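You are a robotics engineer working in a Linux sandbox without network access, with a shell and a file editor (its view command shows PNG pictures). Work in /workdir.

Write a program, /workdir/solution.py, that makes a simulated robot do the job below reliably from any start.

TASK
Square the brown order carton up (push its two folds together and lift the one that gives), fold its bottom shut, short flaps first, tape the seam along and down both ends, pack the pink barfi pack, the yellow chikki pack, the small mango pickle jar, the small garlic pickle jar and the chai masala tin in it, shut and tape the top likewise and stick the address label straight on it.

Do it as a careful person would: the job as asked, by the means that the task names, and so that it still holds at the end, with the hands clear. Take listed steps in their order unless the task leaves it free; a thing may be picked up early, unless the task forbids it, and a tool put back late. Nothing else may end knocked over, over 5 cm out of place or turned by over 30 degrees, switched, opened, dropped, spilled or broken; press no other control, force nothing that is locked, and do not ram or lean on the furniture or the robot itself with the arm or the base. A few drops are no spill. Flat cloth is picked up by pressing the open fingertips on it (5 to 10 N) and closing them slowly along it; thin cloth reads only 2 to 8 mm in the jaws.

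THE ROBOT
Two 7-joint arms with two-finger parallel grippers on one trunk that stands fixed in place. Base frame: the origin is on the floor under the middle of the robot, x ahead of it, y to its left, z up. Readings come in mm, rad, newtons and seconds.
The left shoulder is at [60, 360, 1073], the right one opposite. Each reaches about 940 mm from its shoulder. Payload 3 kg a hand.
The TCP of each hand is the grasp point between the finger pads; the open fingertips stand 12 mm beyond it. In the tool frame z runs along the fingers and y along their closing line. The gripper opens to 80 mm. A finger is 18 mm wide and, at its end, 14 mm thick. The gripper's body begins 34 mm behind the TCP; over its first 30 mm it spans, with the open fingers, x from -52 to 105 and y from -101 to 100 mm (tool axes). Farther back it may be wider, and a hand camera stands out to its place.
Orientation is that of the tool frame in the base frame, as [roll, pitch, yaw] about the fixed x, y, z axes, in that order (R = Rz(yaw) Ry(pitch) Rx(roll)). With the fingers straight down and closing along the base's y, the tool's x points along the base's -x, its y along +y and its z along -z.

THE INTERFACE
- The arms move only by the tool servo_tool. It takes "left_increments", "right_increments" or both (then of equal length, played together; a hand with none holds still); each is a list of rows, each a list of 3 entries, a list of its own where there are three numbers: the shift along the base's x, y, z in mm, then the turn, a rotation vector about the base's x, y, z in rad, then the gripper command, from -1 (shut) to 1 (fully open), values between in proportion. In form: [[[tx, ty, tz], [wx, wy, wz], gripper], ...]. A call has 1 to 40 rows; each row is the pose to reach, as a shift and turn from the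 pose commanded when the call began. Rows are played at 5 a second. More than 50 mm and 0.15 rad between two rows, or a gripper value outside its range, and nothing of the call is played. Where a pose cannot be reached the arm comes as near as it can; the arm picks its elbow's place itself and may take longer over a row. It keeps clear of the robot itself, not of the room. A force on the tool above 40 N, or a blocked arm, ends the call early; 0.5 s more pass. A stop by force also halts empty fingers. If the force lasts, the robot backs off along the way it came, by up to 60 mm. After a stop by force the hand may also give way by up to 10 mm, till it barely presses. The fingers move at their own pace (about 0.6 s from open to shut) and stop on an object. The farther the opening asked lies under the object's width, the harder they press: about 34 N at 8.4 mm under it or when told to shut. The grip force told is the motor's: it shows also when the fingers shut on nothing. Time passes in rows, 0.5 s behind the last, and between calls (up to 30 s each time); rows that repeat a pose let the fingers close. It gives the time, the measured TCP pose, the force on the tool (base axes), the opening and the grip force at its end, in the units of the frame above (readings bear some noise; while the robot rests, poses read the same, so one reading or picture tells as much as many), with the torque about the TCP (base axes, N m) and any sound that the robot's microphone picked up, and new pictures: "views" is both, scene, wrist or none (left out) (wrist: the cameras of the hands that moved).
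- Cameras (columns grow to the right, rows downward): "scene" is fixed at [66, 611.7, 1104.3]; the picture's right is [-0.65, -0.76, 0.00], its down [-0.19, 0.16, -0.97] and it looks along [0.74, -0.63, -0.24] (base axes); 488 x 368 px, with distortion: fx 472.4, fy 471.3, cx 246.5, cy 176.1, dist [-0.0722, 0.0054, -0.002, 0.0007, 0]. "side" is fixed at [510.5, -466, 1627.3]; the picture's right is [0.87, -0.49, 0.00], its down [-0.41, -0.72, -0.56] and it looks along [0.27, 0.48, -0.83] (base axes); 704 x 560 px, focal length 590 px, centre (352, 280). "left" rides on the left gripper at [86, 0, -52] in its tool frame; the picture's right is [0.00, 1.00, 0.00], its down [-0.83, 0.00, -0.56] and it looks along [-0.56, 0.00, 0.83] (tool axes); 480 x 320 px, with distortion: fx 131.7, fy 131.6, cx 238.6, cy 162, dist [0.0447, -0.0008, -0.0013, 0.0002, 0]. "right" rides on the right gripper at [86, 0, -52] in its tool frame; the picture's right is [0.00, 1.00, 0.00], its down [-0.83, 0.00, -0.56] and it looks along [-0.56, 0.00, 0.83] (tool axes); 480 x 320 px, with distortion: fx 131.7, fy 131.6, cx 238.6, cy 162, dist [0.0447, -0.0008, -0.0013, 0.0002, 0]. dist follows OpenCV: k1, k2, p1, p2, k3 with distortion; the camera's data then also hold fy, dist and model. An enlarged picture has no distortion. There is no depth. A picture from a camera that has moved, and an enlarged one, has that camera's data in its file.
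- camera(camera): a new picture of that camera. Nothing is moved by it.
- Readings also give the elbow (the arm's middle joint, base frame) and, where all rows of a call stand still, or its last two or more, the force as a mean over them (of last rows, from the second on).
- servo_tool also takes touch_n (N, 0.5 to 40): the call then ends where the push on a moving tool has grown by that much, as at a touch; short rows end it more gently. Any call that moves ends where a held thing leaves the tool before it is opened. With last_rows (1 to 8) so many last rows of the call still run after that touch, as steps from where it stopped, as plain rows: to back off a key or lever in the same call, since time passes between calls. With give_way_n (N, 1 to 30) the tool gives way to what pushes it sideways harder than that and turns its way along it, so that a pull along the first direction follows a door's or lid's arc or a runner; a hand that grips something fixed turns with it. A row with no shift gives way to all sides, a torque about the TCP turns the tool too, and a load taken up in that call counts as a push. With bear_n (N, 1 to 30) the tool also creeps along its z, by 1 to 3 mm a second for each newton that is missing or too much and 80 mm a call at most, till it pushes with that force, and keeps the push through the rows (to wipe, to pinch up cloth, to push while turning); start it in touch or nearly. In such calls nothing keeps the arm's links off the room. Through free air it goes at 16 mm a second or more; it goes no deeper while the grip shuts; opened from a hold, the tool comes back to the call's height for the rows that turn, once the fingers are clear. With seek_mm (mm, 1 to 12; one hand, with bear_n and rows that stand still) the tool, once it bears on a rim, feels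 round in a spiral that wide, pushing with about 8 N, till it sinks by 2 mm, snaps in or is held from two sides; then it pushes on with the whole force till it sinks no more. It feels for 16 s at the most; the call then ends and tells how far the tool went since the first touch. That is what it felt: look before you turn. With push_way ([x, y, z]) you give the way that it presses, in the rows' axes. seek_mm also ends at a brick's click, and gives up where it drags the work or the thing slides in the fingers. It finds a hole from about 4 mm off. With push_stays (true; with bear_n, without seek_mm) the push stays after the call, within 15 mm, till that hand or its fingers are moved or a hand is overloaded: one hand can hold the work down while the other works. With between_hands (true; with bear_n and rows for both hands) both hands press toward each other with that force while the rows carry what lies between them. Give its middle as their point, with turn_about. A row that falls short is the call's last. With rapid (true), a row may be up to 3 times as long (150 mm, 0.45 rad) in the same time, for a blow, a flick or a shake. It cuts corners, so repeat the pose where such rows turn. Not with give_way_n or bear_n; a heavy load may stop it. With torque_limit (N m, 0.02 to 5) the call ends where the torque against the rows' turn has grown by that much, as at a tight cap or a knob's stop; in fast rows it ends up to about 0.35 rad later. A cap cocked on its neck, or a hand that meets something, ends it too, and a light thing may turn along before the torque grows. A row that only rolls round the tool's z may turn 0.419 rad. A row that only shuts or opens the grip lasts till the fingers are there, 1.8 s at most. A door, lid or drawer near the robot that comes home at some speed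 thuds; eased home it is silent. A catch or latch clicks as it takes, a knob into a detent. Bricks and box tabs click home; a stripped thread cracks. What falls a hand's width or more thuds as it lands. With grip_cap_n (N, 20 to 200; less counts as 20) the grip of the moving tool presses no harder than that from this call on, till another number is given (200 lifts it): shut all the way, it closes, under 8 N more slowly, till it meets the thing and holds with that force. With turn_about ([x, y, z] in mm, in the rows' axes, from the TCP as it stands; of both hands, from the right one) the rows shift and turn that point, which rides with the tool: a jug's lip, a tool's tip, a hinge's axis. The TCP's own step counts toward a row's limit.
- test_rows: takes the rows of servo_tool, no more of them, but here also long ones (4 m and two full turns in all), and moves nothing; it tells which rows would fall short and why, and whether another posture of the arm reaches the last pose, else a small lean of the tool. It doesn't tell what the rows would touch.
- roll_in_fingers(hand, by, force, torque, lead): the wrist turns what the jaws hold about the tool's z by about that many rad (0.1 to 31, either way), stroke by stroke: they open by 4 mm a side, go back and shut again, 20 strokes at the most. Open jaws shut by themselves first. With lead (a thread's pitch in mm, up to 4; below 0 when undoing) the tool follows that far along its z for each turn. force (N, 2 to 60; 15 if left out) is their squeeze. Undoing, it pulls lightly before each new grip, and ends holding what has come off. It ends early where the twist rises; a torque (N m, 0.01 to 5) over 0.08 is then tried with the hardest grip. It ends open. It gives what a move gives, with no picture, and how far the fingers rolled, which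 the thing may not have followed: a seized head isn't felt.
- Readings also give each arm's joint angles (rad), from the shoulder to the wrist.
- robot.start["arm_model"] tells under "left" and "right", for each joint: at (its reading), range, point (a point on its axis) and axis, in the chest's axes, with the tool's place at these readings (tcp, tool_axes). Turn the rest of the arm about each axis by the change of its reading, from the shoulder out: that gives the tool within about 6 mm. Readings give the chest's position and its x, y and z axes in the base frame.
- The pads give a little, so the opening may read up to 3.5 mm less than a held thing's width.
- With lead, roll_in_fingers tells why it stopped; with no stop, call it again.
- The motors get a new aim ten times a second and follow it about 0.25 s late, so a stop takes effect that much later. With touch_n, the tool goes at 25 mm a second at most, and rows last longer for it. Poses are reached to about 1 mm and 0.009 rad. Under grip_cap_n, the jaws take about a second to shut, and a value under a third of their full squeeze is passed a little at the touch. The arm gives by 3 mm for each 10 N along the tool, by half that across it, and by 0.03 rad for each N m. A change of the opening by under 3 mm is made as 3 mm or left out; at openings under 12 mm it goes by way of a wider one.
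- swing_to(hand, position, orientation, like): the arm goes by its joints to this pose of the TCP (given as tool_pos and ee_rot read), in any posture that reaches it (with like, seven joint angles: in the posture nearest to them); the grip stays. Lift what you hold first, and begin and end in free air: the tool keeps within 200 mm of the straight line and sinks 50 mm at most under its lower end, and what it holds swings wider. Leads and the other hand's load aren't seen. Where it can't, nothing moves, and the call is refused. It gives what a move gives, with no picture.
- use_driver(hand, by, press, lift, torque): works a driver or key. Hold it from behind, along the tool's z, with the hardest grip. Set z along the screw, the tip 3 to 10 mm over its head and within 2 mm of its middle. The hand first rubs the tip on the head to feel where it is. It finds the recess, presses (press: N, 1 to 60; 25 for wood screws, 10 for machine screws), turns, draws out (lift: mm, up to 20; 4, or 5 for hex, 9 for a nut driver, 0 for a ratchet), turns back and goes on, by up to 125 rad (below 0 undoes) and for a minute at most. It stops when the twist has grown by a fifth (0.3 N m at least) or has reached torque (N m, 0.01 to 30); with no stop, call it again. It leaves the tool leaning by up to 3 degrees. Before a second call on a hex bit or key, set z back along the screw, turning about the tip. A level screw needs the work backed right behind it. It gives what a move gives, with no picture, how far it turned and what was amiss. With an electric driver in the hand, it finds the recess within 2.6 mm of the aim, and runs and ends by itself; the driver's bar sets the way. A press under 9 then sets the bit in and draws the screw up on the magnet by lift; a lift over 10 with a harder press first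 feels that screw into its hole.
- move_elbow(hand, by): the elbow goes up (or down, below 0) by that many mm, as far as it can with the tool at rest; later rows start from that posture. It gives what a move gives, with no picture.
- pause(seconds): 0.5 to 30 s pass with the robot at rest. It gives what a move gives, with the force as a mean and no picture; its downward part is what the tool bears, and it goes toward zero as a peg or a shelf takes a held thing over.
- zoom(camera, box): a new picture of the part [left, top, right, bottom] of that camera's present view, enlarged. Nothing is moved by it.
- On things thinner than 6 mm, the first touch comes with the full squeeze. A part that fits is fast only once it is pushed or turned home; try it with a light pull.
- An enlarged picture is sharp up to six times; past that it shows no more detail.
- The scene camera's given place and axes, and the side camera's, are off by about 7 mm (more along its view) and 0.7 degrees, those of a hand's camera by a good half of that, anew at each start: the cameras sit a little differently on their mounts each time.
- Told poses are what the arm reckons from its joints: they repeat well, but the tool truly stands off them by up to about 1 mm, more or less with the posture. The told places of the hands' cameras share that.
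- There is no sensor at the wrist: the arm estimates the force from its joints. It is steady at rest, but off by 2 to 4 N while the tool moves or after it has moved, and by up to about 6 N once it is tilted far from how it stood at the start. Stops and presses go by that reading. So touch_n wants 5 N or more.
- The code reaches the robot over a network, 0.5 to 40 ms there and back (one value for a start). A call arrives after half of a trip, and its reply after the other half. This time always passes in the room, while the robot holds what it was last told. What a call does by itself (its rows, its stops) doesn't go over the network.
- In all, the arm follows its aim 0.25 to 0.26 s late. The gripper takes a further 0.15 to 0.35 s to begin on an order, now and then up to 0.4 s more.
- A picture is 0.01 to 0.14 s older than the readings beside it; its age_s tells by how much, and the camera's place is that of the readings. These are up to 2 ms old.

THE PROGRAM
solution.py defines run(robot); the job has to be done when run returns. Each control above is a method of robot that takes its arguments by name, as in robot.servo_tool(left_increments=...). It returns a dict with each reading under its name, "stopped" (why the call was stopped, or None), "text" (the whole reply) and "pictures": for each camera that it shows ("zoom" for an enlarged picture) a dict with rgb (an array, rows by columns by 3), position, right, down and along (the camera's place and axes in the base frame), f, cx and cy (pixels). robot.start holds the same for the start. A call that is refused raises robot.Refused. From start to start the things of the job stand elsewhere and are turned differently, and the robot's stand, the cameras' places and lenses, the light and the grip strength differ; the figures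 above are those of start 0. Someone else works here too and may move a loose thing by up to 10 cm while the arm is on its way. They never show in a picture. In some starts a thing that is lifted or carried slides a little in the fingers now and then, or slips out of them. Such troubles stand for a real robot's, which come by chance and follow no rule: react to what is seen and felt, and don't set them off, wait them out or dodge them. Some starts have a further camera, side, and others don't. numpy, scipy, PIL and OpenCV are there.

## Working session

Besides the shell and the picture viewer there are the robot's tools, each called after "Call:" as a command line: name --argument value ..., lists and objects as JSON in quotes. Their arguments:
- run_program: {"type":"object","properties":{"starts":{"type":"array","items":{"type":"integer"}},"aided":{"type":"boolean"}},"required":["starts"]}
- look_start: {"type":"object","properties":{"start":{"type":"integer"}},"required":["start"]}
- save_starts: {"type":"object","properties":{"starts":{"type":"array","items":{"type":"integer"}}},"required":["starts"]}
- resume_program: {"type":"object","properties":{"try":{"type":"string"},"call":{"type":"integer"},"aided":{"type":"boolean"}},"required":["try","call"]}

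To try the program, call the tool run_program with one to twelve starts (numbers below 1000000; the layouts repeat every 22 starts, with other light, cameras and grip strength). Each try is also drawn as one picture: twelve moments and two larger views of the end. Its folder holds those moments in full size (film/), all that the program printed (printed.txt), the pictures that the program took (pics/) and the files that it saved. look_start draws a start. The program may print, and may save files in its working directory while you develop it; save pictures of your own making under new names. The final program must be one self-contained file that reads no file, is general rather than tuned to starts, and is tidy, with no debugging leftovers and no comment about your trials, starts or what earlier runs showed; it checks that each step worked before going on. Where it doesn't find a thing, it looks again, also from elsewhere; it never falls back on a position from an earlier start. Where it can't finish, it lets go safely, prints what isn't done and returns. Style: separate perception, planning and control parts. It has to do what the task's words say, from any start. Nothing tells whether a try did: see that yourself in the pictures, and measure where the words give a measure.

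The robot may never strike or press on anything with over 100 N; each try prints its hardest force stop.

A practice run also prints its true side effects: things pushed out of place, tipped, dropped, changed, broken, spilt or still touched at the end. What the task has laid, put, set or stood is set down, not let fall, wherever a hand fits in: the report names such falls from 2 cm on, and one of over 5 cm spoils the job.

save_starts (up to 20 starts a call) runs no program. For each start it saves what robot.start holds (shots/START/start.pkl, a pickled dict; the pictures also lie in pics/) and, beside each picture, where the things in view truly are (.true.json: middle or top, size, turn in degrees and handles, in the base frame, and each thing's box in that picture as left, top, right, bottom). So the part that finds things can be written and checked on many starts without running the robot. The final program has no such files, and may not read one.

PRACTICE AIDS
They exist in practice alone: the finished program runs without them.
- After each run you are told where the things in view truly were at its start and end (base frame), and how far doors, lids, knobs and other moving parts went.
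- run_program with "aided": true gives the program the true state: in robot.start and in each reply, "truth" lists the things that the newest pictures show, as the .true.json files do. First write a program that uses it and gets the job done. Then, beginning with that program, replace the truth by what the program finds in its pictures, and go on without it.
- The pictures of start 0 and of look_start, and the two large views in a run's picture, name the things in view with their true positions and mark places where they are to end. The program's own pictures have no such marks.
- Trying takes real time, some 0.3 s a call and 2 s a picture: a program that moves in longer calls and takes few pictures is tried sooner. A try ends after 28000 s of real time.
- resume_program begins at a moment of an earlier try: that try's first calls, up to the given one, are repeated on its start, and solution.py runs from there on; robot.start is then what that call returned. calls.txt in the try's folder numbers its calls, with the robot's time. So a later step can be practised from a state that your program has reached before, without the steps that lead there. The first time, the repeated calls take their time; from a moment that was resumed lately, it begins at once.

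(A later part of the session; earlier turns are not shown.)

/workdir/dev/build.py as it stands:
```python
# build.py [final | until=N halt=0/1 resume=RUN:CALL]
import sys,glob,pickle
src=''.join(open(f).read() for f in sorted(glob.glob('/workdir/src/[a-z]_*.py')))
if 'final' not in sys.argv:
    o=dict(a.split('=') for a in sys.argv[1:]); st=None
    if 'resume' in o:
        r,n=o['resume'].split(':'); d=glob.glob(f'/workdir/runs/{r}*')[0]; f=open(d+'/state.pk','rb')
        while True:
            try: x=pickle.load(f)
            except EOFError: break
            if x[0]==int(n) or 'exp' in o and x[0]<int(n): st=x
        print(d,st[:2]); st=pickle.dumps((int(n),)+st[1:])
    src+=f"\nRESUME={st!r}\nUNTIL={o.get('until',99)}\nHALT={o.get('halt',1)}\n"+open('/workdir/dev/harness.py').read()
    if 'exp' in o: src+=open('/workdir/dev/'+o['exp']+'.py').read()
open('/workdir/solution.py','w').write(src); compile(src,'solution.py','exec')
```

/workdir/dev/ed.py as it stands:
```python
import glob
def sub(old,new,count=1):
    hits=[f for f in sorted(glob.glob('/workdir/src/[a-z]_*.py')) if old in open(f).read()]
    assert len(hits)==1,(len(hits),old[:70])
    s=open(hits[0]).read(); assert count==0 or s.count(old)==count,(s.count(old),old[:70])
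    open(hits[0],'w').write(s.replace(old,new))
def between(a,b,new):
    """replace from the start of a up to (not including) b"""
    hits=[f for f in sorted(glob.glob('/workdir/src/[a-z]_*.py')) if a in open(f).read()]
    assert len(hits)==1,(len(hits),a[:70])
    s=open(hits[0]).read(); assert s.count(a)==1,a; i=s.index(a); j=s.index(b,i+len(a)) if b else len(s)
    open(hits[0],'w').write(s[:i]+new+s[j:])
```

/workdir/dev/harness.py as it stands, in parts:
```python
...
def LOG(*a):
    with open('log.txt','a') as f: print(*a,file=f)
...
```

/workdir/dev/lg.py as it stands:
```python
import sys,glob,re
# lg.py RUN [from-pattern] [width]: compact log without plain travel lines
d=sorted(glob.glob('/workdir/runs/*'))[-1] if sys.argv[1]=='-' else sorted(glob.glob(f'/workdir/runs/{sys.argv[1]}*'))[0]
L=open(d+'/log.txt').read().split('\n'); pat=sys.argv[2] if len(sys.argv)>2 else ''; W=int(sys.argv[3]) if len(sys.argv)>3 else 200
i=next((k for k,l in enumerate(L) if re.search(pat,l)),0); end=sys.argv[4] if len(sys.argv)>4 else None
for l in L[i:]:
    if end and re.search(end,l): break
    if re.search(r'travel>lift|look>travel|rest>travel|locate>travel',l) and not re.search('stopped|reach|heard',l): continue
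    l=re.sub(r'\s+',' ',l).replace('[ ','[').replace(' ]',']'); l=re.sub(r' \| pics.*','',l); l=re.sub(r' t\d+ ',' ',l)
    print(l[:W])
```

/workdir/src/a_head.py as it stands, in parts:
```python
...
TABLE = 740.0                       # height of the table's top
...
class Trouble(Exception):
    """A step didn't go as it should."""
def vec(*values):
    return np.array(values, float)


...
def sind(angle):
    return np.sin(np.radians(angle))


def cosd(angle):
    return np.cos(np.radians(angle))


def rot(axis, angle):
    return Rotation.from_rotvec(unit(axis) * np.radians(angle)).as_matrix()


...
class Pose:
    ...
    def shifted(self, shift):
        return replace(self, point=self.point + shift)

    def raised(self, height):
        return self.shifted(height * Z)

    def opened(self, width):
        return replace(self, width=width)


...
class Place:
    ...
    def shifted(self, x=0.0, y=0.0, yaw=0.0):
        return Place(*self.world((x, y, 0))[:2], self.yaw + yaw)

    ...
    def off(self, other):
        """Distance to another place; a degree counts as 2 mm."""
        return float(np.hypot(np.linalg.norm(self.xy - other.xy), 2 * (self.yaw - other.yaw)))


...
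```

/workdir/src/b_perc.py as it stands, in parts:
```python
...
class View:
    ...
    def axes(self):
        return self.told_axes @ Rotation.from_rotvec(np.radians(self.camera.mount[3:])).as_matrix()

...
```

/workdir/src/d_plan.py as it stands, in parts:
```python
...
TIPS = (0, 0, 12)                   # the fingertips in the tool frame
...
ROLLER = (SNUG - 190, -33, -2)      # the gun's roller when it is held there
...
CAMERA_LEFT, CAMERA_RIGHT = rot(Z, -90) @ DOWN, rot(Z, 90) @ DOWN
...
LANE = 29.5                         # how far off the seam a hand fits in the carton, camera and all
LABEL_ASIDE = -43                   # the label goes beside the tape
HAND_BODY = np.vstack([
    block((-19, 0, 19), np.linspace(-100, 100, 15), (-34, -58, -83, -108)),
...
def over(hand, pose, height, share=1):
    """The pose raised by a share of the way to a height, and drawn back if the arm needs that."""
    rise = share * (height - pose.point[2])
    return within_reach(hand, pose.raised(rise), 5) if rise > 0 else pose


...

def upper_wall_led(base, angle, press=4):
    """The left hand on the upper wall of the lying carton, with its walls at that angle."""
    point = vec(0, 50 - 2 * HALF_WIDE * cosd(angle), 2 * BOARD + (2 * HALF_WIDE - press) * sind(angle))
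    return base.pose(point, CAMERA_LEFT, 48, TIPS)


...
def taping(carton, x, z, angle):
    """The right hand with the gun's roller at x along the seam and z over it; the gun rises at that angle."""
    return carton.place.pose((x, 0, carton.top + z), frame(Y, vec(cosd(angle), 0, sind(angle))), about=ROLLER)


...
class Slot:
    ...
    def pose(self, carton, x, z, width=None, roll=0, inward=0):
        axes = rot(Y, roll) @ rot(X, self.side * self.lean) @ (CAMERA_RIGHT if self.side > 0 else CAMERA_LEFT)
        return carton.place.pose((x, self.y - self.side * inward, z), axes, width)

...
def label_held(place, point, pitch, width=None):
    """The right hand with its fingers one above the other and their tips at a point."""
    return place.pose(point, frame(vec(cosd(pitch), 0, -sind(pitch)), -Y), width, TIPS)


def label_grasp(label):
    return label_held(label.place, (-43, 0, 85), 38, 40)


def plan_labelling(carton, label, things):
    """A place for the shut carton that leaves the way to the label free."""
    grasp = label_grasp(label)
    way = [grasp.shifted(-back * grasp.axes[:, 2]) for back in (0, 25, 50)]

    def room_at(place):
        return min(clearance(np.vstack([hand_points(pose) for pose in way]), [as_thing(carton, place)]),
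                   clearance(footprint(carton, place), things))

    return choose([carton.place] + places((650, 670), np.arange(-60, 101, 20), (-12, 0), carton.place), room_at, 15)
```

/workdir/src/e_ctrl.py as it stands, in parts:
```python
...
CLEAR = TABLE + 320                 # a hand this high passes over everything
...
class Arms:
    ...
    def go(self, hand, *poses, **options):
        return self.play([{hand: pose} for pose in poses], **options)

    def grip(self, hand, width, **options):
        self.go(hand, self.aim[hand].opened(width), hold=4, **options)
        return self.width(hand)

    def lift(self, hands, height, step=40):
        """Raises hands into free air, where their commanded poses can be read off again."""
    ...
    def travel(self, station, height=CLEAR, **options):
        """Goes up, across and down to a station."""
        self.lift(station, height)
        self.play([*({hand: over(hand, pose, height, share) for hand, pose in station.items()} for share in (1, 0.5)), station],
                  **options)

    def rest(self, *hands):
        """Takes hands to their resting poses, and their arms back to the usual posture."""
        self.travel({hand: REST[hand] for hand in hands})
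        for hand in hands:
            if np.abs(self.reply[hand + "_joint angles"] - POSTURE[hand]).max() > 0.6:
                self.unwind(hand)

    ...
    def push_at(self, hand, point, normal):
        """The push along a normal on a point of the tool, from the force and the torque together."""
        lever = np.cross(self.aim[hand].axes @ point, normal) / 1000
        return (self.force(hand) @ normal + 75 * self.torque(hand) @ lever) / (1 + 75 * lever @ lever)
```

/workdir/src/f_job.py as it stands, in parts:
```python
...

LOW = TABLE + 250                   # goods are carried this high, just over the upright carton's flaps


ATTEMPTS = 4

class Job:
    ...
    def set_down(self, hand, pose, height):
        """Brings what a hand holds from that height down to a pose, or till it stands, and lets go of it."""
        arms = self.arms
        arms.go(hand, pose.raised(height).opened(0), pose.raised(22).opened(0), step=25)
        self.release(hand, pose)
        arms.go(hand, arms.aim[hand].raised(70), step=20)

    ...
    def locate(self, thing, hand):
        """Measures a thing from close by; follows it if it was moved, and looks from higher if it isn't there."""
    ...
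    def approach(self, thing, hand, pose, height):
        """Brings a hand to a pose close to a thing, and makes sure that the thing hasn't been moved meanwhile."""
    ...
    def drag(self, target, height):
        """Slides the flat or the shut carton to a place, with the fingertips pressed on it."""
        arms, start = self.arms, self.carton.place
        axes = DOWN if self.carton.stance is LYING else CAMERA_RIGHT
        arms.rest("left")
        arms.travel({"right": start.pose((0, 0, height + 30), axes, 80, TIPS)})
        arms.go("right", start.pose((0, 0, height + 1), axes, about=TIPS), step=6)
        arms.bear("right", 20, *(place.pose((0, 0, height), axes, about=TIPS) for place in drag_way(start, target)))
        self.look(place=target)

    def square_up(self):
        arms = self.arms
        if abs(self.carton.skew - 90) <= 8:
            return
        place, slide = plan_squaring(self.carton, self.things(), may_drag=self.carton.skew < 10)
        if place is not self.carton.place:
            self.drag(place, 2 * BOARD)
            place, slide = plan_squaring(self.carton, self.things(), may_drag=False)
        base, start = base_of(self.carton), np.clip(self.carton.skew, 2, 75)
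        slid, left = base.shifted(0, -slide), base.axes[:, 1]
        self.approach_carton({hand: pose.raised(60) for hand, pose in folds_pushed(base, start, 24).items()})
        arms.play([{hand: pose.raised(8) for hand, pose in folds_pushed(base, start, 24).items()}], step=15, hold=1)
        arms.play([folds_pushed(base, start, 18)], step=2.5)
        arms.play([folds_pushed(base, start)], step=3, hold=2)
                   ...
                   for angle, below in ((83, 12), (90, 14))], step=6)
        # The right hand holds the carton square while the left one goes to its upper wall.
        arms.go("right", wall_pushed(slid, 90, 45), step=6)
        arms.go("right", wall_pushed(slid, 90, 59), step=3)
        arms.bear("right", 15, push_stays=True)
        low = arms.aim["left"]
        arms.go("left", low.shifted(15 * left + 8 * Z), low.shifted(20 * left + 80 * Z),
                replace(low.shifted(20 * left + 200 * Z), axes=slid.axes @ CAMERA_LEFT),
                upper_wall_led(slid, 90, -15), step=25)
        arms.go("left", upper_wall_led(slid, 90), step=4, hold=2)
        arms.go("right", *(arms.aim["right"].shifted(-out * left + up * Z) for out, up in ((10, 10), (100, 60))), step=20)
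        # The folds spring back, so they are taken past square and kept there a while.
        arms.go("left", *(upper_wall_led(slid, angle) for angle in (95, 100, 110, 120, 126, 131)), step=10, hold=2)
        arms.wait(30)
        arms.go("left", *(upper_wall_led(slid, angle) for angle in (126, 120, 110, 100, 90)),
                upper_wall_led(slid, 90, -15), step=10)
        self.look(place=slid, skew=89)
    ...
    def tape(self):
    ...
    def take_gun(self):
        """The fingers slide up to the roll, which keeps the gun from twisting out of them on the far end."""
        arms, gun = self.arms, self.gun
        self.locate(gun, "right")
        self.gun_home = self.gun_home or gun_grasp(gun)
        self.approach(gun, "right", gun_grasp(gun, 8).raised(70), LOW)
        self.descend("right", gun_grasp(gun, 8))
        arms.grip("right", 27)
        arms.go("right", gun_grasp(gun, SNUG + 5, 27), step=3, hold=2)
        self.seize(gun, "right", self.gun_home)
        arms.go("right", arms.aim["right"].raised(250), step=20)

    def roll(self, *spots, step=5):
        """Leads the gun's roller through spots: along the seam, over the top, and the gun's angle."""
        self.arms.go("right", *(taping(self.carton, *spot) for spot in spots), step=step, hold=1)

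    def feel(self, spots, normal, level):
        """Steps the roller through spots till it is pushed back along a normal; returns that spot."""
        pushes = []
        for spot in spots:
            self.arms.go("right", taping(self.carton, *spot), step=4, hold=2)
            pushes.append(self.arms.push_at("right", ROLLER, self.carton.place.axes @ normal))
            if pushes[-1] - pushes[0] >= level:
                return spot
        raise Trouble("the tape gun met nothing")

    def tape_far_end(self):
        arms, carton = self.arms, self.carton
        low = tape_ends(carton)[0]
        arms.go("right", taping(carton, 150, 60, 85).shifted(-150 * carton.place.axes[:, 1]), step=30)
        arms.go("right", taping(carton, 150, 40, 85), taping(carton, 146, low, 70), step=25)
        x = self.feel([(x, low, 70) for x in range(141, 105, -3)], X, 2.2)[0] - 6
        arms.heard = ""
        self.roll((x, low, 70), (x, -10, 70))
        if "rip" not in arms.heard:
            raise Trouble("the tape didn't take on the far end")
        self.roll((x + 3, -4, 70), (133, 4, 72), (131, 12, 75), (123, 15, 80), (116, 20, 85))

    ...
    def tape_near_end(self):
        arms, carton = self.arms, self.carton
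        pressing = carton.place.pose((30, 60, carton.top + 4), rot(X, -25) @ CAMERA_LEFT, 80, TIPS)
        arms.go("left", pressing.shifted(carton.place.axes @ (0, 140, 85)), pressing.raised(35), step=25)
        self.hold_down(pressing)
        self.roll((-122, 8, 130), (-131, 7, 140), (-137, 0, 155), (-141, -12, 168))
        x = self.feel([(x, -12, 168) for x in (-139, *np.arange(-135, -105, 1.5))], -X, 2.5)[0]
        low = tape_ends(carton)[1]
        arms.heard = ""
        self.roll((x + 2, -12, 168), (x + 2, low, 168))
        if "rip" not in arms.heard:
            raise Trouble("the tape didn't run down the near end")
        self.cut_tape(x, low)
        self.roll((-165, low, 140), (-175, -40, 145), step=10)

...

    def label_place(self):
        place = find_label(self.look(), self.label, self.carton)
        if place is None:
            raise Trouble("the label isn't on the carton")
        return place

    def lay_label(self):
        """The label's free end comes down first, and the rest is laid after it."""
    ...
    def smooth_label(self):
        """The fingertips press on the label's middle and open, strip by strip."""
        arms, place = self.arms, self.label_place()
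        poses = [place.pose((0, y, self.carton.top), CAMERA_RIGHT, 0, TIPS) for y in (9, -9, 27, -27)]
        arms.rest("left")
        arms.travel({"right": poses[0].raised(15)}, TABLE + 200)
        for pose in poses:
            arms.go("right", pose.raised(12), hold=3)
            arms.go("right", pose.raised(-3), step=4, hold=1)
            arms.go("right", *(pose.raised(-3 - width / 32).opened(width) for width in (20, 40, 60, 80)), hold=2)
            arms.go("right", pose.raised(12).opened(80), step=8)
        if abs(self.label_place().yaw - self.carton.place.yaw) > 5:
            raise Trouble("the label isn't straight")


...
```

```bash
cd /workdir/dev; python3 lg.py 083_start9 "== 6 " 330 "== 7" | grep "find_carton \|far_end>\|seize\|take_gun r\|==\|!!" | sed 's/; the commanded.*//; s/ l\[[^]]*\] F\[[^]]*\] w[0-9.]*//; s/skew.*in\[/in[/' | cut -c1-130 | awk 'NR==2 || NR>9' | head -16; echo; python3 lg.py 083_start9 "== 16 " 330 "== 17" | grep "find_carton \|far_end\|seize\|take_gun r\|==\|!!\|release r" | sed 's/; the commanded.*//; s/ l\[[^]]*\] F\[[^]]*\] w[0-9.]*//; s/skew.*in\[/in[/' | cut -c1-130; for s in 1 2 4 7 8 10 11 12; do echo -n "$s: "; grep -h "tape_far_end>\(roll\|feel\)" ../runs/083_start$s/log.txt | grep heard | sed 's/.*>\(....\).*F\(\[[^]]*\]\).*heard:/\1\2/' | tr -s ' ' | tr '\n' ';'; grep -h "seize>grip r" ../runs/083_start$s/log.txt | head -1 | grep -o " g[0-9.]*"; done
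```

```text
 find_carton -> (666.7,-61.4,-20.2) in[667.0, -64.0, 921.0]y-20.0 lbof=90 lwa=90 bbof=90 fbof=90 bwa=90 rbof=90
!! the tape didn't take on the far end
 find_carton -> (659.8,-59.7,-21.2) in[660.0, -60.0, 921.0]y-21.0 bbof=53 fbof=53 lbof=88 rbof=88 bwa=90 lwa=90 rwa=90
 find_carton -> (659.8,-59.8,-21.4) in[660.0, -60.0, 921.0]y-21.0 bbof=53 fbof=53 lbof=88 rbof=88 bwa=90 lwa=90 rwa=90
== 6 tape the bottom #163 t412
 find_carton -> (659.1,-57.7,-20.7) in[660.0, -60.0, 921.0]y-21.0 lbof=90 lwa=90 bbof=90 fbof=90 bwa=90 rbof=90
#180 tape>take_gun r[735.3 -396.8 767.] F[-2.7 0.2 0.6] w27.0 
#181 seize>grip r[735.3 -396.7 766.3] F[0.8 0.1 -1.4] w22.0 g23.3 M[-0.09, -0.19, 0.05] 
#182 tape>take_gun r[735.1 -397. 1016.1] F[-0.7 -2. -2.5] w22.0 M[0.05, 0.2, -0.07] 
#185 tape_far_end>feel r[874.8 -137.1 1024.9] F[-1.7 -3.3 -4.8] w22.0 M[0.42, 0.27, -0.05] 
#186 tape_far_end>feel r[872.5 -135.7 1024.7] F[-1.2 -2.8 -4.5] w22.0 M[0.32, 0.2, -0.01] 
#187 tape_far_end>feel r[870.1 -135.5 1024.7] F[1.4 -2.9 -3.9] w22.0 M[0.29, -0.11, -0.07] 
#188 tape_far_end>roll r[864.1 -133.6 1065.5] F[2.4 -3.9 -5.3] w22.5 M[0.24, -0.4, -0.02] heard: rip, rip
#189 tape_far_end>roll r[813. -113.1 1114.9] F[-2.4 -3.7 -4.2] w22.0 M[0.34, 0.23, -0.08] 
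 find_carton -> (659.8,-59.9,-21.5) in[660.0, -60.0, 921.0]y-21.0 fbof=90 bbof=90 lbof=90 rbof=90 bwa=90 lwa=90 rwa=90

== 16 tape the top #457 t1080
 find_carton -> (666.6,-57.8,-24.9) in[668.0, -59.0, 748.0]y155.0 rtof=90 rwa=90 ftof=90 btof=90 rbof=90 bwa=90 fbof=90 bbof=90
#474 tape>take_gun r[734.6 -396.8 767.8] F[-0.1 -0.4 1.] w27.0 
#475 seize>grip r[734.2 -396.8 767.3] F[1.5 -0.9 1.2] w22.0 g23.4 M[0.19, 0.27, -0.12] 
#476 tape>take_gun r[734.4 -396.9 1017.2] F[-1.2 -0.1 -4.1] w22.0 M[-0.1, 0.17, 0.02] 
#477 tape>tape_far_end r[783. -274.4 1072.4] F[-1.8 -6.7 -5.5] w22.0 M[0.34, 0.2, 0.12] 
#478 tape>tape_far_end r[879.6 -154.5 952.5] F[-2.1 -3.1 -4.9] w22.0 M[0.37, 0.21, -0.07] 
#479 tape_far_end>feel r[875.4 -152.4 951.9] F[-2.4 -3. -4.7] w22.0 M[0.29, 0.34, -0.15] 
#480 tape_far_end>feel r[872.8 -151.1 951.4] F[-3.1 -2.7 -5.2] w22.0 M[0.4, 0.22, -0.08] 
#481 tape_far_end>feel r[870.4 -150.6 952.4] F[-1.4 -2.6 -4.2] w22.0 M[0.17, -0.05, -0.18] 
#482 tape_far_end>feel r[868.6 -149.5 952.8] F[0.2 -3.9 -5.3] w22.0 M[0.23, -0.4, -0.13] heard: rip
#483 tape_far_end>roll r[863.2 -147.4 984.7] F[0.3 -4.6 -7.] w22.8 M[0.25, -0.41, -0.14] 
!! the tape didn't take on the far end
#493 set_down>release r[728.7 -398.7 768.2] F[-1.1 -0.1 -1.6] w22.0 M[0.22, -0.24, 0.03] 
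 find_carton -> (665.9,-57.9,-24.8) in[666.0, -58.0, 748.0]y155.0 btof=43 ftof=52 rtof=87 ltof=88 bwa=90 rwa=90 lwa=90 rbof=90
 find_carton -> (665.9,-57.9,-24.8) in[666.0, -58.0, 748.0]y155.0 btof=43 ftof=52 rtof=87 ltof=88 bwa=90 rwa=90 lwa=90 rbof=90
== 16 tape the top #500 t1167
 find_carton -> (665.0,-57.2,-25.0) in[666.0, -58.0, 748.0]y155.0 rtof=90 rwa=90 btof=90 ftof=90 rbof=90 bwa=90 bbof=90 fbof=90
#519 tape>take_gun r[736.1 -397.7 767.8] F[0. -2.2 0.] w27.0 
#520 seize>grip r[736. -398.1 768.3] F[-0.6 -1.7 2.2] w22.0 g23.2 M[0.28, 0.27, -0.02] 
#521 tape>take_gun r[735.4 -398.3 1017.4] F[-0.4 -1.4 -4.7] w22.0 M[0.1, 0.24, -0.18] 
#522 tape>tape_far_end r[780.8 -275.2 1073.7] F[-3.7 -4.3 -5.6] w22.0 M[0.42, 0.18, -0.17] 
#523 tape>tape_far_end r[877.7 -154.5 953.] F[-2.9 -2.3 -3.1] w22.0 M[0.14, 0.28, -0.1] 
#524 tape_far_end>feel r[873.7 -152.3 952.3] F[-2. -2.8 -4.6] w22.0 M[0.37, 0.22, -0.08] 
#525 tape_far_end>feel r[871.1 -151.2 952.5] F[-2. -3.3 -4.3] w22.0 M[0.33, 0.24, -0.08] 
#526 tape_far_end>feel r[868.6 -150.5 952.5] F[0.2 -4.4 -4.] w22.0 M[0.24, -0.24, 0.03] 
#527 tape_far_end>roll r[863.3 -148.5 984.7] F[0.8 -4.2 -5.9] w22.5 M[0.11, -0.33, -0.13] heard: rip, rip
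#528 tape_far_end>roll r[813.7 -124.3 1033.4] F[-3. -4.1 -4.6] w22.0 M[0.39, 0.24, -0.03] 
#556 set_down>release r[728. -398.2 769.1] F[-0.1 -2. -0.3] w22.0 M[0.11, -0.12, -0.06] 
 find_carton -> (667.3,-58.7,-24.9) in[668.0, -59.0, 748.0]y155.0 ftof=90 btof=90 rtof=90 ltof=90 bwa=90 rwa=90 lwa=90 rbof=90
1: roll[12.3 -4.9 -2. ] rip, rip; g44.2
2: roll[ 7.1 -1.9 -6.1] rip, rip;roll[ 8.2 -2.3 -5.8] rip; g23.7
4: roll[ 5.2 -5.1 -8.2] rip, rip;roll[ 4. -2.6 -7.8] rip, rip; g43.3
7: roll[ 4.2 2.1 -5. ] rip, rip;roll[ 3.2 1.5 -4.2] rip, rip; g27.6
8: roll[ 2.1 -4.8 -9.6] rip, rip;feel[ 1.7 -4.6 -7.2] rip;roll[ 2.8 -4.8 -8.6] rip; g40.9
10: feel[ 4. 0.7 -5.5] rip;roll[ 6.9 0. -6. ] rip;feel[ 5.4 -0.8 -4.2] rip;roll[ 5.2 -2.3 -5.6] rip; g28.2
11: roll[ 5.1 -2.4 -6.3] rip, rip;feel[ 1.1 1. -6. ] rip;roll[ 7.4 -1.2 -6.2] rip; g44.8
12: roll[-0.1 -6.2 -4.1] rip, rip;feel[-2.4 -5.1 -1.3] rip;roll[-0.1 -5.5 -4.6] rip; g44.6
```

```bash
cd /workdir/dev; python3 - <<'E'
from ed import *
# squaring
sub('''def upper_wall_led(base, angle, press=4):
    """The left hand on the upper wall of the lying carton, with its walls at that angle."""
''','''def upper_wall_led(base, angle, gap=0):
    """The left hand pressing on the upper wall of the lying carton, with its walls at that angle."""
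    press = np.interp(angle, (90, 115), (7.5, 4)) - gap
''')
sub("upper_wall_led(slid, 90, -15)","upper_wall_led(slid, 90, 22)",2)
# gun lift and set down within reach
sub('''        arms.go(hand, pose.raised(height).opened(0), pose.raised(22).opened(0), step=25)
''','''        way = [over(hand, pose, pose.point[2] + height, share) for share in (1, 0.5)] + [pose.raised(22)]
        arms.go(hand, *(point.opened(0) for point in way), step=25)
''')
sub('''        arms.go("right", arms.aim["right"].raised(250), step=20)
''','''        arms.lift(["right"], TABLE + 277, step=20)
''')
sub("ATTEMPTS = 4","ATTEMPTS = 7")
sub('''LOW = TABLE + 250                   # goods are carried this high, just over the upright carton's flaps


''','''LOW = TABLE + 250                   # goods are carried this high, just over the upright carton's flaps
''')
# label
between('def label_grasp(label):','def plan_labelling','''def label_grasp(label, bend=PEEL, width=0, depth=13):
    """The lower finger so deep under the label's free end, which it has bent up by that angle."""
    end = vec(-19 - 38 * cosd(bend), 0, 76 + 38 * sind(bend))
    return label_held(label.place, end + rot(Y, PEEL) @ vec(depth, 0, width / 2), PEEL, width)


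''')
sub('''LABEL_ASIDE = -43                   # the label goes beside the tape
''','''LABEL_ASIDE = -43                   # the label goes beside the seam
PEEL = 38                           # pitch of the fingers that take the label
''')
sub('''    grasp = label_grasp(label)
    way = [grasp.shifted(-back * grasp.axes[:, 2]) for back in (0, 25, 50)]
''','''    way = [label_grasp(label, -10, 28, depth) for depth in (13, -10, -30)]
''')
between('''        arms.rest("left")
        self.locate(self.label, "right")''','''    def label_place(self):''','''        arms.rest("left")
        self.take_label()
        self.lay_label()
        self.label_place()

    def take_label(self):
        """The lower finger bends the label's free end up till it lies along the fingers; then it is peeled off."""
        arms, label = self.arms, self.label
        self.locate(label, "right")
        self.approach(label, "right", label_grasp(label, -10, 28, -30), CLEAR)
        arms.go("right", label_grasp(label, -10, 28), step=6, hold=1)
        arms.go("right", *(label_grasp(label, *state) for state in ((0, 28), (10, 24), (20, 18), (29, 12))), step=3, hold=2)
        if arms.grip("right", 0) > 3:
            raise Trouble("the label isn't flat between the fingers")
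        self.strays.add(label)
        held, along = arms.aim["right"], label.place.axes[:, 0]
        arms.go("right", held.shifted(10 * Z - 10 * along), held.shifted(65 * Z - 20 * along), step=5)

''')
between('''        """The fingertips press on the label's middle and open''','''        if abs(self.label_place().yaw''','''        """The fingertips press it on all over, from its middle outward."""
        arms, place = self.arms, self.label_place()
        spots = [place.pose((0, y, self.carton.top), CAMERA_RIGHT, width, TIPS)
                 for width in (0, 26, 52, 80) for y in (9, -9, -27, 27)]
        arms.rest("left")
        arms.travel({"right": spots[0].raised(15)}, TABLE + 200)
        for spot in spots:
            arms.go("right", spot.raised(10), spot.raised(10), spot.raised(10), spot.raised(-4), spot.raised(-4),
                    spot.raised(10), step=7)
''')
E
cat > x8.py <<'E'
def experiment(j):
    a=j.arms
    def far():
        arms, carton = j.arms, j.carton; low=-52
        arms.go("right", taping(carton, 150, 60, 85).shifted(-150 * carton.place.axes[:, 1]), step=30)
        arms.go("right", taping(carton, 150, 40, 85), taping(carton, 146, low, 70), step=25)
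        for x in range(141,112,-3):
            arms.go("right", taping(carton, x, low, 70), step=4, hold=2)
            LOG('x',x,round(arms.push_at("right", ROLLER, carton.place.axes @ X),1))
        for z in (-40,-30,-20,-10):
            j.roll((x,z,70)); LOG('z',z,round(arms.push_at("right", ROLLER, carton.place.axes @ X),1))
        j.roll((x + 3, -4, 70), (133, 4, 72), (131, 12, 75), (123, 15, 80), (116, 20, 85))
    j.tape_far_end=far
    j.tape()
E
python3 build.py resume=083_start9:121 exp=x8
```

```text
/workdir/runs/083_start9 (121, 6)
```

Call:
resume_program --try "083_start9" --call 121 --aided true

```text
start 9: the program ran to its end; ended at 472 s after 70 calls; force stops 0; side effects: none; picture: runs/085_start9/film.png
truly, at the start (base frame, mm): brown order carton middle [729.0, 22.0, 742.0], turned -94.0 degrees; pink barfi pack middle [781.0, 338.0, 758.0], turned 9.0 degrees; brown order carton inside top [684.0, 25.0, 828.0], turned -94.0 degrees; yellow chikki pack middle [899.0, 244.0, 755.0], turned 8.0 degrees; small mango pickle jar middle [649.0, 222.0, 761.0], turned -90.0 degrees; small garlic pickle jar middle [638.0, 329.0, 761.0], turned -87.0 degrees; chai masala tin middle [780.0, 231.0, 761.0], turned -123.0 degrees; address label middle [919.0, -222.0, 815.0], turned -85.0 degrees; brown order carton back bottom flap middle [622.0, -140.0, 752.0], turned to 0.0 degrees (shut 90.0, open 0.0); brown order carton right bottom flap middle [623.0, -176.0, 745.0], turned to -0.0 degrees (shut 90.0, open 0.0); brown order carton back wall middle [716.0, -147.0, 752.0], turned to 178.0 degrees (shut 90.0, open 0.0); brown order carton right wall middle [713.0, -183.0, 745.0], turned to 2.0 degrees (shut 90.0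, open 0.0); brown order carton back top flap middle [809.0, -154.0, 752.0], turned to 0.0 degrees (shut 90.0, open 0.0); brown order carton right top flap middle [803.0, -189.0, 745.0], turned to -0.0 degrees (shut 90.0, open 0.0); brown order carton front bottom flap middle [635.0, 29.0, 742.0], turned to 0.0 degrees (shut 90.0, open 0.0); brown order carton left bottom flap middle [642.0, 64.0, 749.0], turned to 0.0 degrees (shut 90.0, open 0.0)
truly, at the end (base frame, mm): brown order carton middle [640.0, -146.0, 876.0], turned -20.0 degrees; pink barfi pack middle [781.0, 338.0, 758.0], turned 9.0 degrees; brown order carton inside top [669.0, -64.0, 921.0], turned -20.0 degrees; yellow chikki pack middle [899.0, 244.0, 755.0], turned 8.0 degrees; small mango pickle jar middle [649.0, 222.0, 761.0], turned -90.0 degrees; small garlic pickle jar middle [638.0, 329.0, 761.0], turned -87.0 degrees; chai masala tin middle [780.0, 231.0, 761.0], turned -123.0 degrees; address label middle [919.0, -222.0, 815.0], turned -85.0 degrees; brown order carton front bottom flap middle [654.0, -105.0, 927.0], turned to 90.2 degrees (shut 90.0, open 0.0); brown order carton back bottom flap middle [685.0, -23.0, 927.0], turned to 90.3 degrees (shut 90.0, open 0.0); brown order carton left bottom flap middle [596.0, -37.0, 923.0], turned to 90.0 degrees (shut 90.0, open 0.0); brown order carton right bottom flap middle [743.0, -91.0, 923.0], turned to 90.0 degrees (shut 90.0, open 0.0); brown order carton back wall middle [700.0, 17.0, 876.0], turned to 90.2 degrees (shut 90.0, open 0.0); brown order carton left wall middle [555.0, -22.0, 876.0], turned to 89.8 degrees (shut 90.0, open 0.0); brown order carton right wall middle [784.0, -106.0, 876.0], turned to 89.8 degrees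 (shut 90.0, open 0.0); brown order carton front top flap middle [640.0, -145.0, 783.0], turned to 0.8 degrees (shut 90.0, open 0.0)
truly, parts that move: brown order carton back bottom flap turns from 90 (shut) to 0 (open) degrees: 0 at the start, -0.2 to 90.3 on the way, 90.3 at the end; brown order carton right bottom flap turns from 90 (shut) to 0 (open) degrees: -0 at the start, -0.2 to 115.4 on the way, 90 at the end; brown order carton back wall turns from 90 (shut) to 0 (open) degrees: 178 at the start, 47.5 to 178 on the way, 90.2 at the end; brown order carton right wall turns from 90 (shut) to 0 (open) degrees: 2 at the start, 2 to 132.5 on the way, 89.8 at the end; brown order carton back top flap turns from 90 (shut) to 0 (open) degrees: 0 at the start, -0.5 to 6.9 on the way, 0.6 at the end; brown order carton right top flap turns from 90 (shut) to 0 (open) degrees: -0 at the start, -0 to 0.1 on the way, 0.1 at the end; brown order carton front bottom flap turns from 90 (shut) to 0 (open) degrees: 0 at the start, -0.3 to 90.3 on the way, 90.2 at the end; brown order carton left bottom flap turns from 90 (shut) to 0 (open) degrees: 0 at the start, 0 to 116.2 on the way, 90 at the end
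```

```bash
cd /workdir/dev; python3 lg.py 085 "tape>far" 150 "release_seam" | sed 's/; the commanded.*//' | awk '/^[xz] /{print prev " => " $0; prev=""; next}{if(prev)print prev; prev=$0}' | cut -c1-150 | head -28
```

```text
#141 tape>far r[800.9 -268. 1155.5] F[-3.3 -1.9 -6.4] w22.0 M[0.52, 0.17, -0.3] 
#142 tape>far r[887.6 -138.9 1024.4] F[-2.1 -2. -5.] w22.0 M[0.34, 0.21, -0.18] 
#143 tape>far r[882.9 -138.2 1024.7] F[-2.3 -1.7 -3.5] w22.0 M[0.31, 0.25, -0.12]  => x 141 -2.0
#144 tape>far r[880.6 -136.8 1024.5] F[-2.3 -1.7 -3.3] w22.0 M[0.31, 0.23, -0.32]  => x 138 -2.0
#145 tape>far r[878.1 -136.8 1024.6] F[0.3 -3.4 -3.8] w22.0 M[0.17, -0.01, -0.05]  => x 135 0.3
#146 tape>far r[875.3 -135.9 1024.8] F[2.6 -4.2 -4.7] w22.0 M[0.2, -0.35, 0.07]  => x 132 2.6
#147 tape>far r[873. -134.4 1024.9] F[3. -3.9 -3.5] w22.5 M[0.12, -0.36, 0.14]  => x 129 2.8
#148 tape>far r[869.9 -133.5 1024.6] F[2.6 -3.5 -4.9] w22.8 M[0.12, -0.35, 0.02]  => x 126 2.6
#149 tape>far r[867.2 -132.6 1025.] F[2.5 -4. -5.1] w23.0 M[0.24, -0.42, -0.04]  => x 123 2.7
#150 tape>far r[864.4 -132. 1024.4] F[2.8 -4. -5.6] w23.2 M[0.15, -0.42, 0.0]  => x 120 3.0
#151 tape>far r[862. -131.1 1024.6] F[3.4 -5.3 -5.9] w23.5 M[0.2, -0.59, -0.02]  => x 117 3.9
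#152 tape>far r[859.4 -130.7 1024.9] F[3.2 -4.8 -6.5] w23.8 M[0.19, -0.76, -0.14]  => x 114 4.5
#153 far>roll r[859.2 -131.1 1036.9] F[3.7 -3.9 -5.9] w23.8 M[0.11, -0.6, -0.16] heard: rip => z -40 4.0
#154 far>roll r[859.1 -130.8 1046.7] F[2.7 -4.4 -6.2] w23.8 M[0.16, -0.77, -0.21]  => z -30 4.3
#155 far>roll r[859.2 -130.7 1056.1] F[2.2 -4.4 -5.6] w23.8 M[0.01, -0.58, -0.24] heard: rip => z -20 3.6
#156 far>roll r[859.8 -130.6 1066.6] F[1.7 -3.9 -5.1] w23.8 M[0.04, -0.6, -0.18]  => z -10 3.4
#157 far>roll r[821. -115.8 1115.] F[-4.4 -3.5 -4.2] w22.0 M[0.39, 0.24, -0.3] 
#158 tape_seam>feel r[821.3 -115.3 1111.6] F[-4.7 -2.7 -4.] w22.0 M[0.33, 0.32, -0.27] 
#159 tape_seam>feel r[821.1 -116.1 1109.1] F[-3.2 -2.6 0.2] w22.0 M[0.49, 0.42, -0.28] heard: rip
#160 tape_seam>feel r[820.6 -115.9 1108.8] F[-2.4 -2.6 3.8] w22.0 M[0.53, 0.52, -0.21] 
#161 tape_seam>feel r[821. -115.5 1108.3] F[-2.5 -3. 6.] w22.0 M[0.51, 0.58, -0.17] 
```

```bash
cd /workdir/dev; python3 - <<'E'
from ed import *
sub('''            if pushes[-1] - pushes[0] >= level:
                return spot
        raise Trouble("the tape gun met nothing")''','''            if pushes[-1] - pushes[0] >= level:
                break
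        if pushes[-1] - pushes[0] < level / 2:
            raise Trouble("the tape gun met nothing")
        return spot''')
sub('''"""Steps the roller through spots till it is pushed back along a normal; returns that spot."""''',
    '''"""Steps the roller through spots till it is pushed back that hard along a normal; returns the last spot."""''')
sub("for x in range(141, 105, -3)], X, 2.2)[0] - 6","for x in range(141, 112, -3)], X, 5.8)[0] - 2")
sub("-X, 2.5)[0]","-X, 3.5)[0]")
E
python3 build.py halt=0
```

```text
(no output)
```

Call:
run_program --starts '[1,6,9,13,14,15,16,17,18,19]' --aided true

```text
start 1: the program ran to its end; ended at 665 s after 301 calls; force stops 0; side effects: none; picture: runs/086_start1/film.png
truly, at the start (base frame, mm): brown order carton middle [719.0, 32.0, 742.0], turned -88.0 degrees; pink barfi pack middle [811.0, 332.0, 758.0], turned -20.0 degrees; brown order carton inside top [675.0, 31.0, 828.0], turned -88.0 degrees; yellow chikki pack middle [841.0, 223.0, 755.0], turned -11.0 degrees; small mango pickle jar middle [602.0, 244.0, 761.0], turned -57.0 degrees; small garlic pickle jar middle [678.0, 386.0, 761.0], turned -71.0 degrees; chai masala tin middle [689.0, 267.0, 761.0], turned -102.0 degrees; address label middle [909.0, -258.0, 815.0], turned -91.0 degrees; brown order carton back bottom flap middle [632.0, -141.0, 752.0], turned to 0.0 degrees (shut 90.0, open 0.0); brown order carton right bottom flap middle [637.0, -176.0, 745.0], turned to -0.0 degrees (shut 90.0, open 0.0); brown order carton back wall middle [726.0, -137.0, 752.0], turned to 178.0 degrees (shut 90.0, open 0.0); brown order carton right wall middle [727.0, -173.0, 745.0], turned to 2.0 degrees (shut 90.0, open 0.0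); brown order carton front bottom flap middle [625.0, 29.0, 742.0], turned to 0.0 degrees (shut 90.0, open 0.0); brown order carton back top flap middle [819.0, -134.0, 752.0], turned to 0.0 degrees (shut 90.0, open 0.0); brown order carton left bottom flap middle [628.0, 64.0, 749.0], turned to 0.0 degrees (shut 90.0, open 0.0); brown order carton right top flap middle [817.0, -169.0, 745.0], turned to -0.0 degrees (shut 90.0, open 0.0)
truly, at the end (base frame, mm): brown order carton middle [638.0, -138.0, 876.0], turned -22.0 degrees; pink barfi pack middle [811.0, 332.0, 758.0], turned -20.0 degrees; brown order carton inside top [670.0, -58.0, 921.0], turned -22.0 degrees; yellow chikki pack middle [841.0, 223.0, 755.0], turned -11.0 degrees; small mango pickle jar middle [602.0, 244.0, 761.0], turned -57.0 degrees; small garlic pickle jar middle [678.0, 386.0, 761.0], turned -71.0 degrees; chai masala tin middle [689.0, 267.0, 761.0], turned -102.0 degrees; address label middle [909.0, -258.0, 815.0], turned -91.0 degrees; brown order carton front bottom flap middle [650.0, -106.0, 953.0], turned to 52.8 degrees (shut 90.0, open 0.0); brown order carton left bottom flap middle [597.0, -29.0, 925.0], turned to 87.5 degrees (shut 90.0, open 0.0); brown order carton back bottom flap middle [689.0, -9.0, 953.0], turned to 52.8 degrees (shut 90.0, open 0.0); brown order carton left wall middle [556.0, -13.0, 876.0], turned to 89.9 degrees (shut 90.0, open 0.0); brown order carton back wall middle [702.0, 23.0, 876.0], turned to 90.1 degrees (shut 90.0, open 0.0); brown order carton right bottom flap middle [743.0, -87.0, 925.0], turned to 87.5 degrees (shut 90.0, open 0.0); brown order carton front top flap middle [638.0, -138.0, 783.0], turned to 1.0 degrees (shut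 90.0, open 0.0); brown order carton left top flap middle [556.0, -13.0, 787.0], turned to -0.0 degrees (shut 90.0, open 0.0)
truly, parts that move: brown order carton back bottom flap turns from 90 (shut) to 0 (open) degrees: 0 at the start, -0.2 to 90.3 on the way, 52.8 at the end; brown order carton right bottom flap turns from 90 (shut) to 0 (open) degrees: -0 at the start, -0 to 115.9 on the way, 87.5 at the end; brown order carton back wall turns from 90 (shut) to 0 (open) degrees: 178 at the start, 47.7 to 178 on the way, 90.1 at the end; brown order carton right wall turns from 90 (shut) to 0 (open) degrees: 2 at the start, 2 to 132.3 on the way, 89.9 at the end; brown order carton front bottom flap turns from 90 (shut) to 0 (open) degrees: 0 at the start, -0.2 to 90.3 on the way, 52.8 at the end; brown order carton back top flap turns from 90 (shut) to 0 (open) degrees: 0 at the start, -1.2 to 4.1 on the way, 0.5 at the end; brown order carton left bottom flap turns from 90 (shut) to 0 (open) degrees: 0 at the start, -0.1 to 115.8 on the way, 87.5 at the end; brown order carton right top flap turns from 90 (shut) to 0 (open) degrees: -0 at the start, -0 to 1.4 on the way, 0.9 at the end
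Trouble in trying to tape the bottom: stopped in row 7 (right hand): the held thing left the tool; the commanded pose is now the measured one
Trouble in trying to tape the bottom: a pose is out of reach
Trouble in trying to tape the bottom: a pose is out of reach
Trouble in trying to tape the bottom: a pose is out of reach
Trouble in trying to tape the bottom: a pose is out of reach
Trouble in trying to tape the bottom: a pose is out of reach
Trouble in trying to tape the bottom: a pose is out of reach
Not done: tape the bottom; tip it on its end; stand it upright; pack the goods; fold the top's short flaps; fold the top's long flaps; tape the top; stick the label on; smooth the label; bring the hands clear

start 6: the program ran to its end; ended at 942 s after 437 calls; force stops 0; side effects: none; picture: runs/086_start6/film.png
truly, at the start (base frame, mm): brown order carton middle [691.0, 17.0, 742.0], turned -86.0 degrees; pink barfi pack middle [851.0, 333.0, 758.0], turned 16.0 degrees; brown order carton inside top [646.0, 14.0, 828.0], turned -86.0 degrees; yellow chikki pack middle [905.0, 219.0, 755.0], turned -11.0 degrees; small mango pickle jar middle [677.0, 187.0, 761.0], turned -97.0 degrees; small garlic pickle jar middle [681.0, 325.0, 761.0], turned -88.0 degrees; chai masala tin middle [791.0, 222.0, 761.0], turned -109.0 degrees; address label middle [912.0, -354.0, 815.0], turned -88.0 degrees; brown order carton back bottom flap middle [608.0, -158.0, 752.0], turned to 0.0 degrees (shut 90.0, open 0.0); brown order carton right bottom flap middle [615.0, -193.0, 745.0], turned to -0.0 degrees (shut 90.0, open 0.0); brown order carton back wall middle [702.0, -152.0, 752.0], turned to 178.0 degrees (shut 90.0, open 0.0); brown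 order carton right wall middle [704.0, -187.0, 745.0], turned to 2.0 degrees (shut 90.0, open 0.0); brown order carton back top flap middle [796.0, -146.0, 752.0], turned to 0.0 degrees (shut 90.0, open 0.0); brown order carton front bottom flap middle [597.0, 11.0, 742.0], turned to 0.0 degrees (shut 90.0, open 0.0); brown order carton right top flap middle [794.0, -181.0, 745.0], turned to -0.0 degrees (shut 90.0, open 0.0); brown order carton left bottom flap middle [598.0, 46.0, 749.0], turned to 0.0 degrees (shut 90.0, open 0.0)
truly, at the end (base frame, mm): brown order carton middle [613.0, -144.0, 876.0], turned -16.0 degrees; pink barfi pack middle [851.0, 333.0, 758.0], turned 16.0 degrees; brown order carton inside top [638.0, -61.0, 921.0], turned -16.0 degrees; yellow chikki pack middle [905.0, 219.0, 755.0], turned -11.0 degrees; small mango pickle jar middle [677.0, 187.0, 761.0], turned -97.0 degrees; small garlic pickle jar middle [681.0, 325.0, 761.0], turned -88.0 degrees; chai masala tin middle [791.0, 222.0, 761.0], turned -109.0 degrees; address label middle [912.0, -354.0, 815.0], turned -88.0 degrees; brown order carton front bottom flap middle [625.0, -102.0, 927.0], turned to 90.3 degrees (shut 90.0, open 0.0); brown order carton back wall middle [663.0, 22.0, 876.0], turned to 90.4 degrees (shut 90.0, open 0.0); brown order carton left bottom flap middle [563.0, -39.0, 923.0], turned to 90.0 degrees (shut 90.0, open 0.0); brown order carton back bottom flap middle [651.0, -19.0, 927.0], turned to 90.3 degrees (shut 90.0, open 0.0); brown order carton left wall middle [521.0, -26.0, 876.0], turned to 89.6 degrees (shut 90.0, open 0.0); brown order carton right bottom flap middle [714.0, -83.0, 923.0], turned to 90.0 degrees (shut 90.0, open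 0.0); brown order carton front top flap middle [613.0, -143.0, 783.0], turned to 0.7 degrees (shut 90.0, open 0.0); brown order carton back top flap middle [663.0, 23.0, 783.0], turned to -0.5 degrees (shut 90.0, open 0.0)
truly, parts that move: brown order carton back bottom flap turns from 90 (shut) to 0 (open) degrees: 0 at the start, 0 to 90.3 on the way, 90.3 at the end; brown order carton right bottom flap turns from 90 (shut) to 0 (open) degrees: -0 at the start, -0 to 116.5 on the way, 90 at the end; brown order carton back wall turns from 90 (shut) to 0 (open) degrees: 178 at the start, 47.4 to 178 on the way, 90.4 at the end; brown order carton right wall turns from 90 (shut) to 0 (open) degrees: 2 at the start, 2 to 132.6 on the way, 89.6 at the end; brown order carton back top flap turns from 90 (shut) to 0 (open) degrees: 0 at the start, -4.2 to 6.3 on the way, -0.5 at the end; brown order carton front bottom flap turns from 90 (shut) to 0 (open) degrees: 0 at the start, -0.1 to 90.3 on the way, 90.3 at the end; brown order carton right top flap turns from 90 (shut) to 0 (open) degrees: -0 at the start, -0 to 0.1 on the way, 0.1 at the end; brown order carton left bottom flap turns from 90 (shut) to 0 (open) degrees: 0 at the start, 0 to 116.2 on the way, 90 at the end
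Trouble in trying to tape the bottom: the tape gun met nothing
Trouble in trying to tape the bottom: the tape gun met nothing
Trouble in trying to tape the bottom: a pose is out of reach
Trouble in trying to tape the bottom: a pose is out of reach
Trouble in trying to tape the bottom: a pose is out of reach
Trouble in trying to tape the bottom: a pose is out of reach
Trouble in trying to tape the bottom: a pose is out of reach
Not done: tape the bottom; tip it on its end; stand it upright; pack the goods; fold the top's short flaps; fold the top's long flaps; tape the top; stick the label on; smooth the label; bring the hands clear

start 9: the program ran to its end; ended at 1722 s after 765 calls; force stops 0; side effects: none; picture: runs/086_start9/film.png
truly, at the start (base frame, mm): brown order carton middle [729.0, 22.0, 742.0], turned -94.0 degrees; pink barfi pack middle [781.0, 338.0, 758.0], turned 9.0 degrees; brown order carton inside top [684.0, 25.0, 828.0], turned -94.0 degrees; yellow chikki pack middle [899.0, 244.0, 755.0], turned 8.0 degrees; small mango pickle jar middle [649.0, 222.0, 761.0], turned -90.0 degrees; small garlic pickle jar middle [638.0, 329.0, 761.0], turned -87.0 degrees; chai masala tin middle [780.0, 231.0, 761.0], turned -123.0 degrees; address label middle [919.0, -222.0, 815.0], turned -85.0 degrees; brown order carton back bottom flap middle [622.0, -140.0, 752.0], turned to 0.0 degrees (shut 90.0, open 0.0); brown order carton right bottom flap middle [623.0, -176.0, 745.0], turned to -0.0 degrees (shut 90.0, open 0.0); brown order carton back wall middle [716.0, -147.0, 752.0], turned to 178.0 degrees (shut 90.0, open 0.0); brown order carton right wall middle [713.0, -183.0, 745.0], turned to 2.0 degrees (shut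 90.0, open 0.0); brown order carton back top flap middle [809.0, -154.0, 752.0], turned to 0.0 degrees (shut 90.0, open 0.0); brown order carton right top flap middle [803.0, -189.0, 745.0], turned to -0.0 degrees (shut 90.0, open 0.0); brown order carton front bottom flap middle [635.0, 29.0, 742.0], turned to 0.0 degrees (shut 90.0, open 0.0); brown order carton left bottom flap middle [642.0, 64.0, 749.0], turned to 0.0 degrees (shut 90.0, open 0.0)
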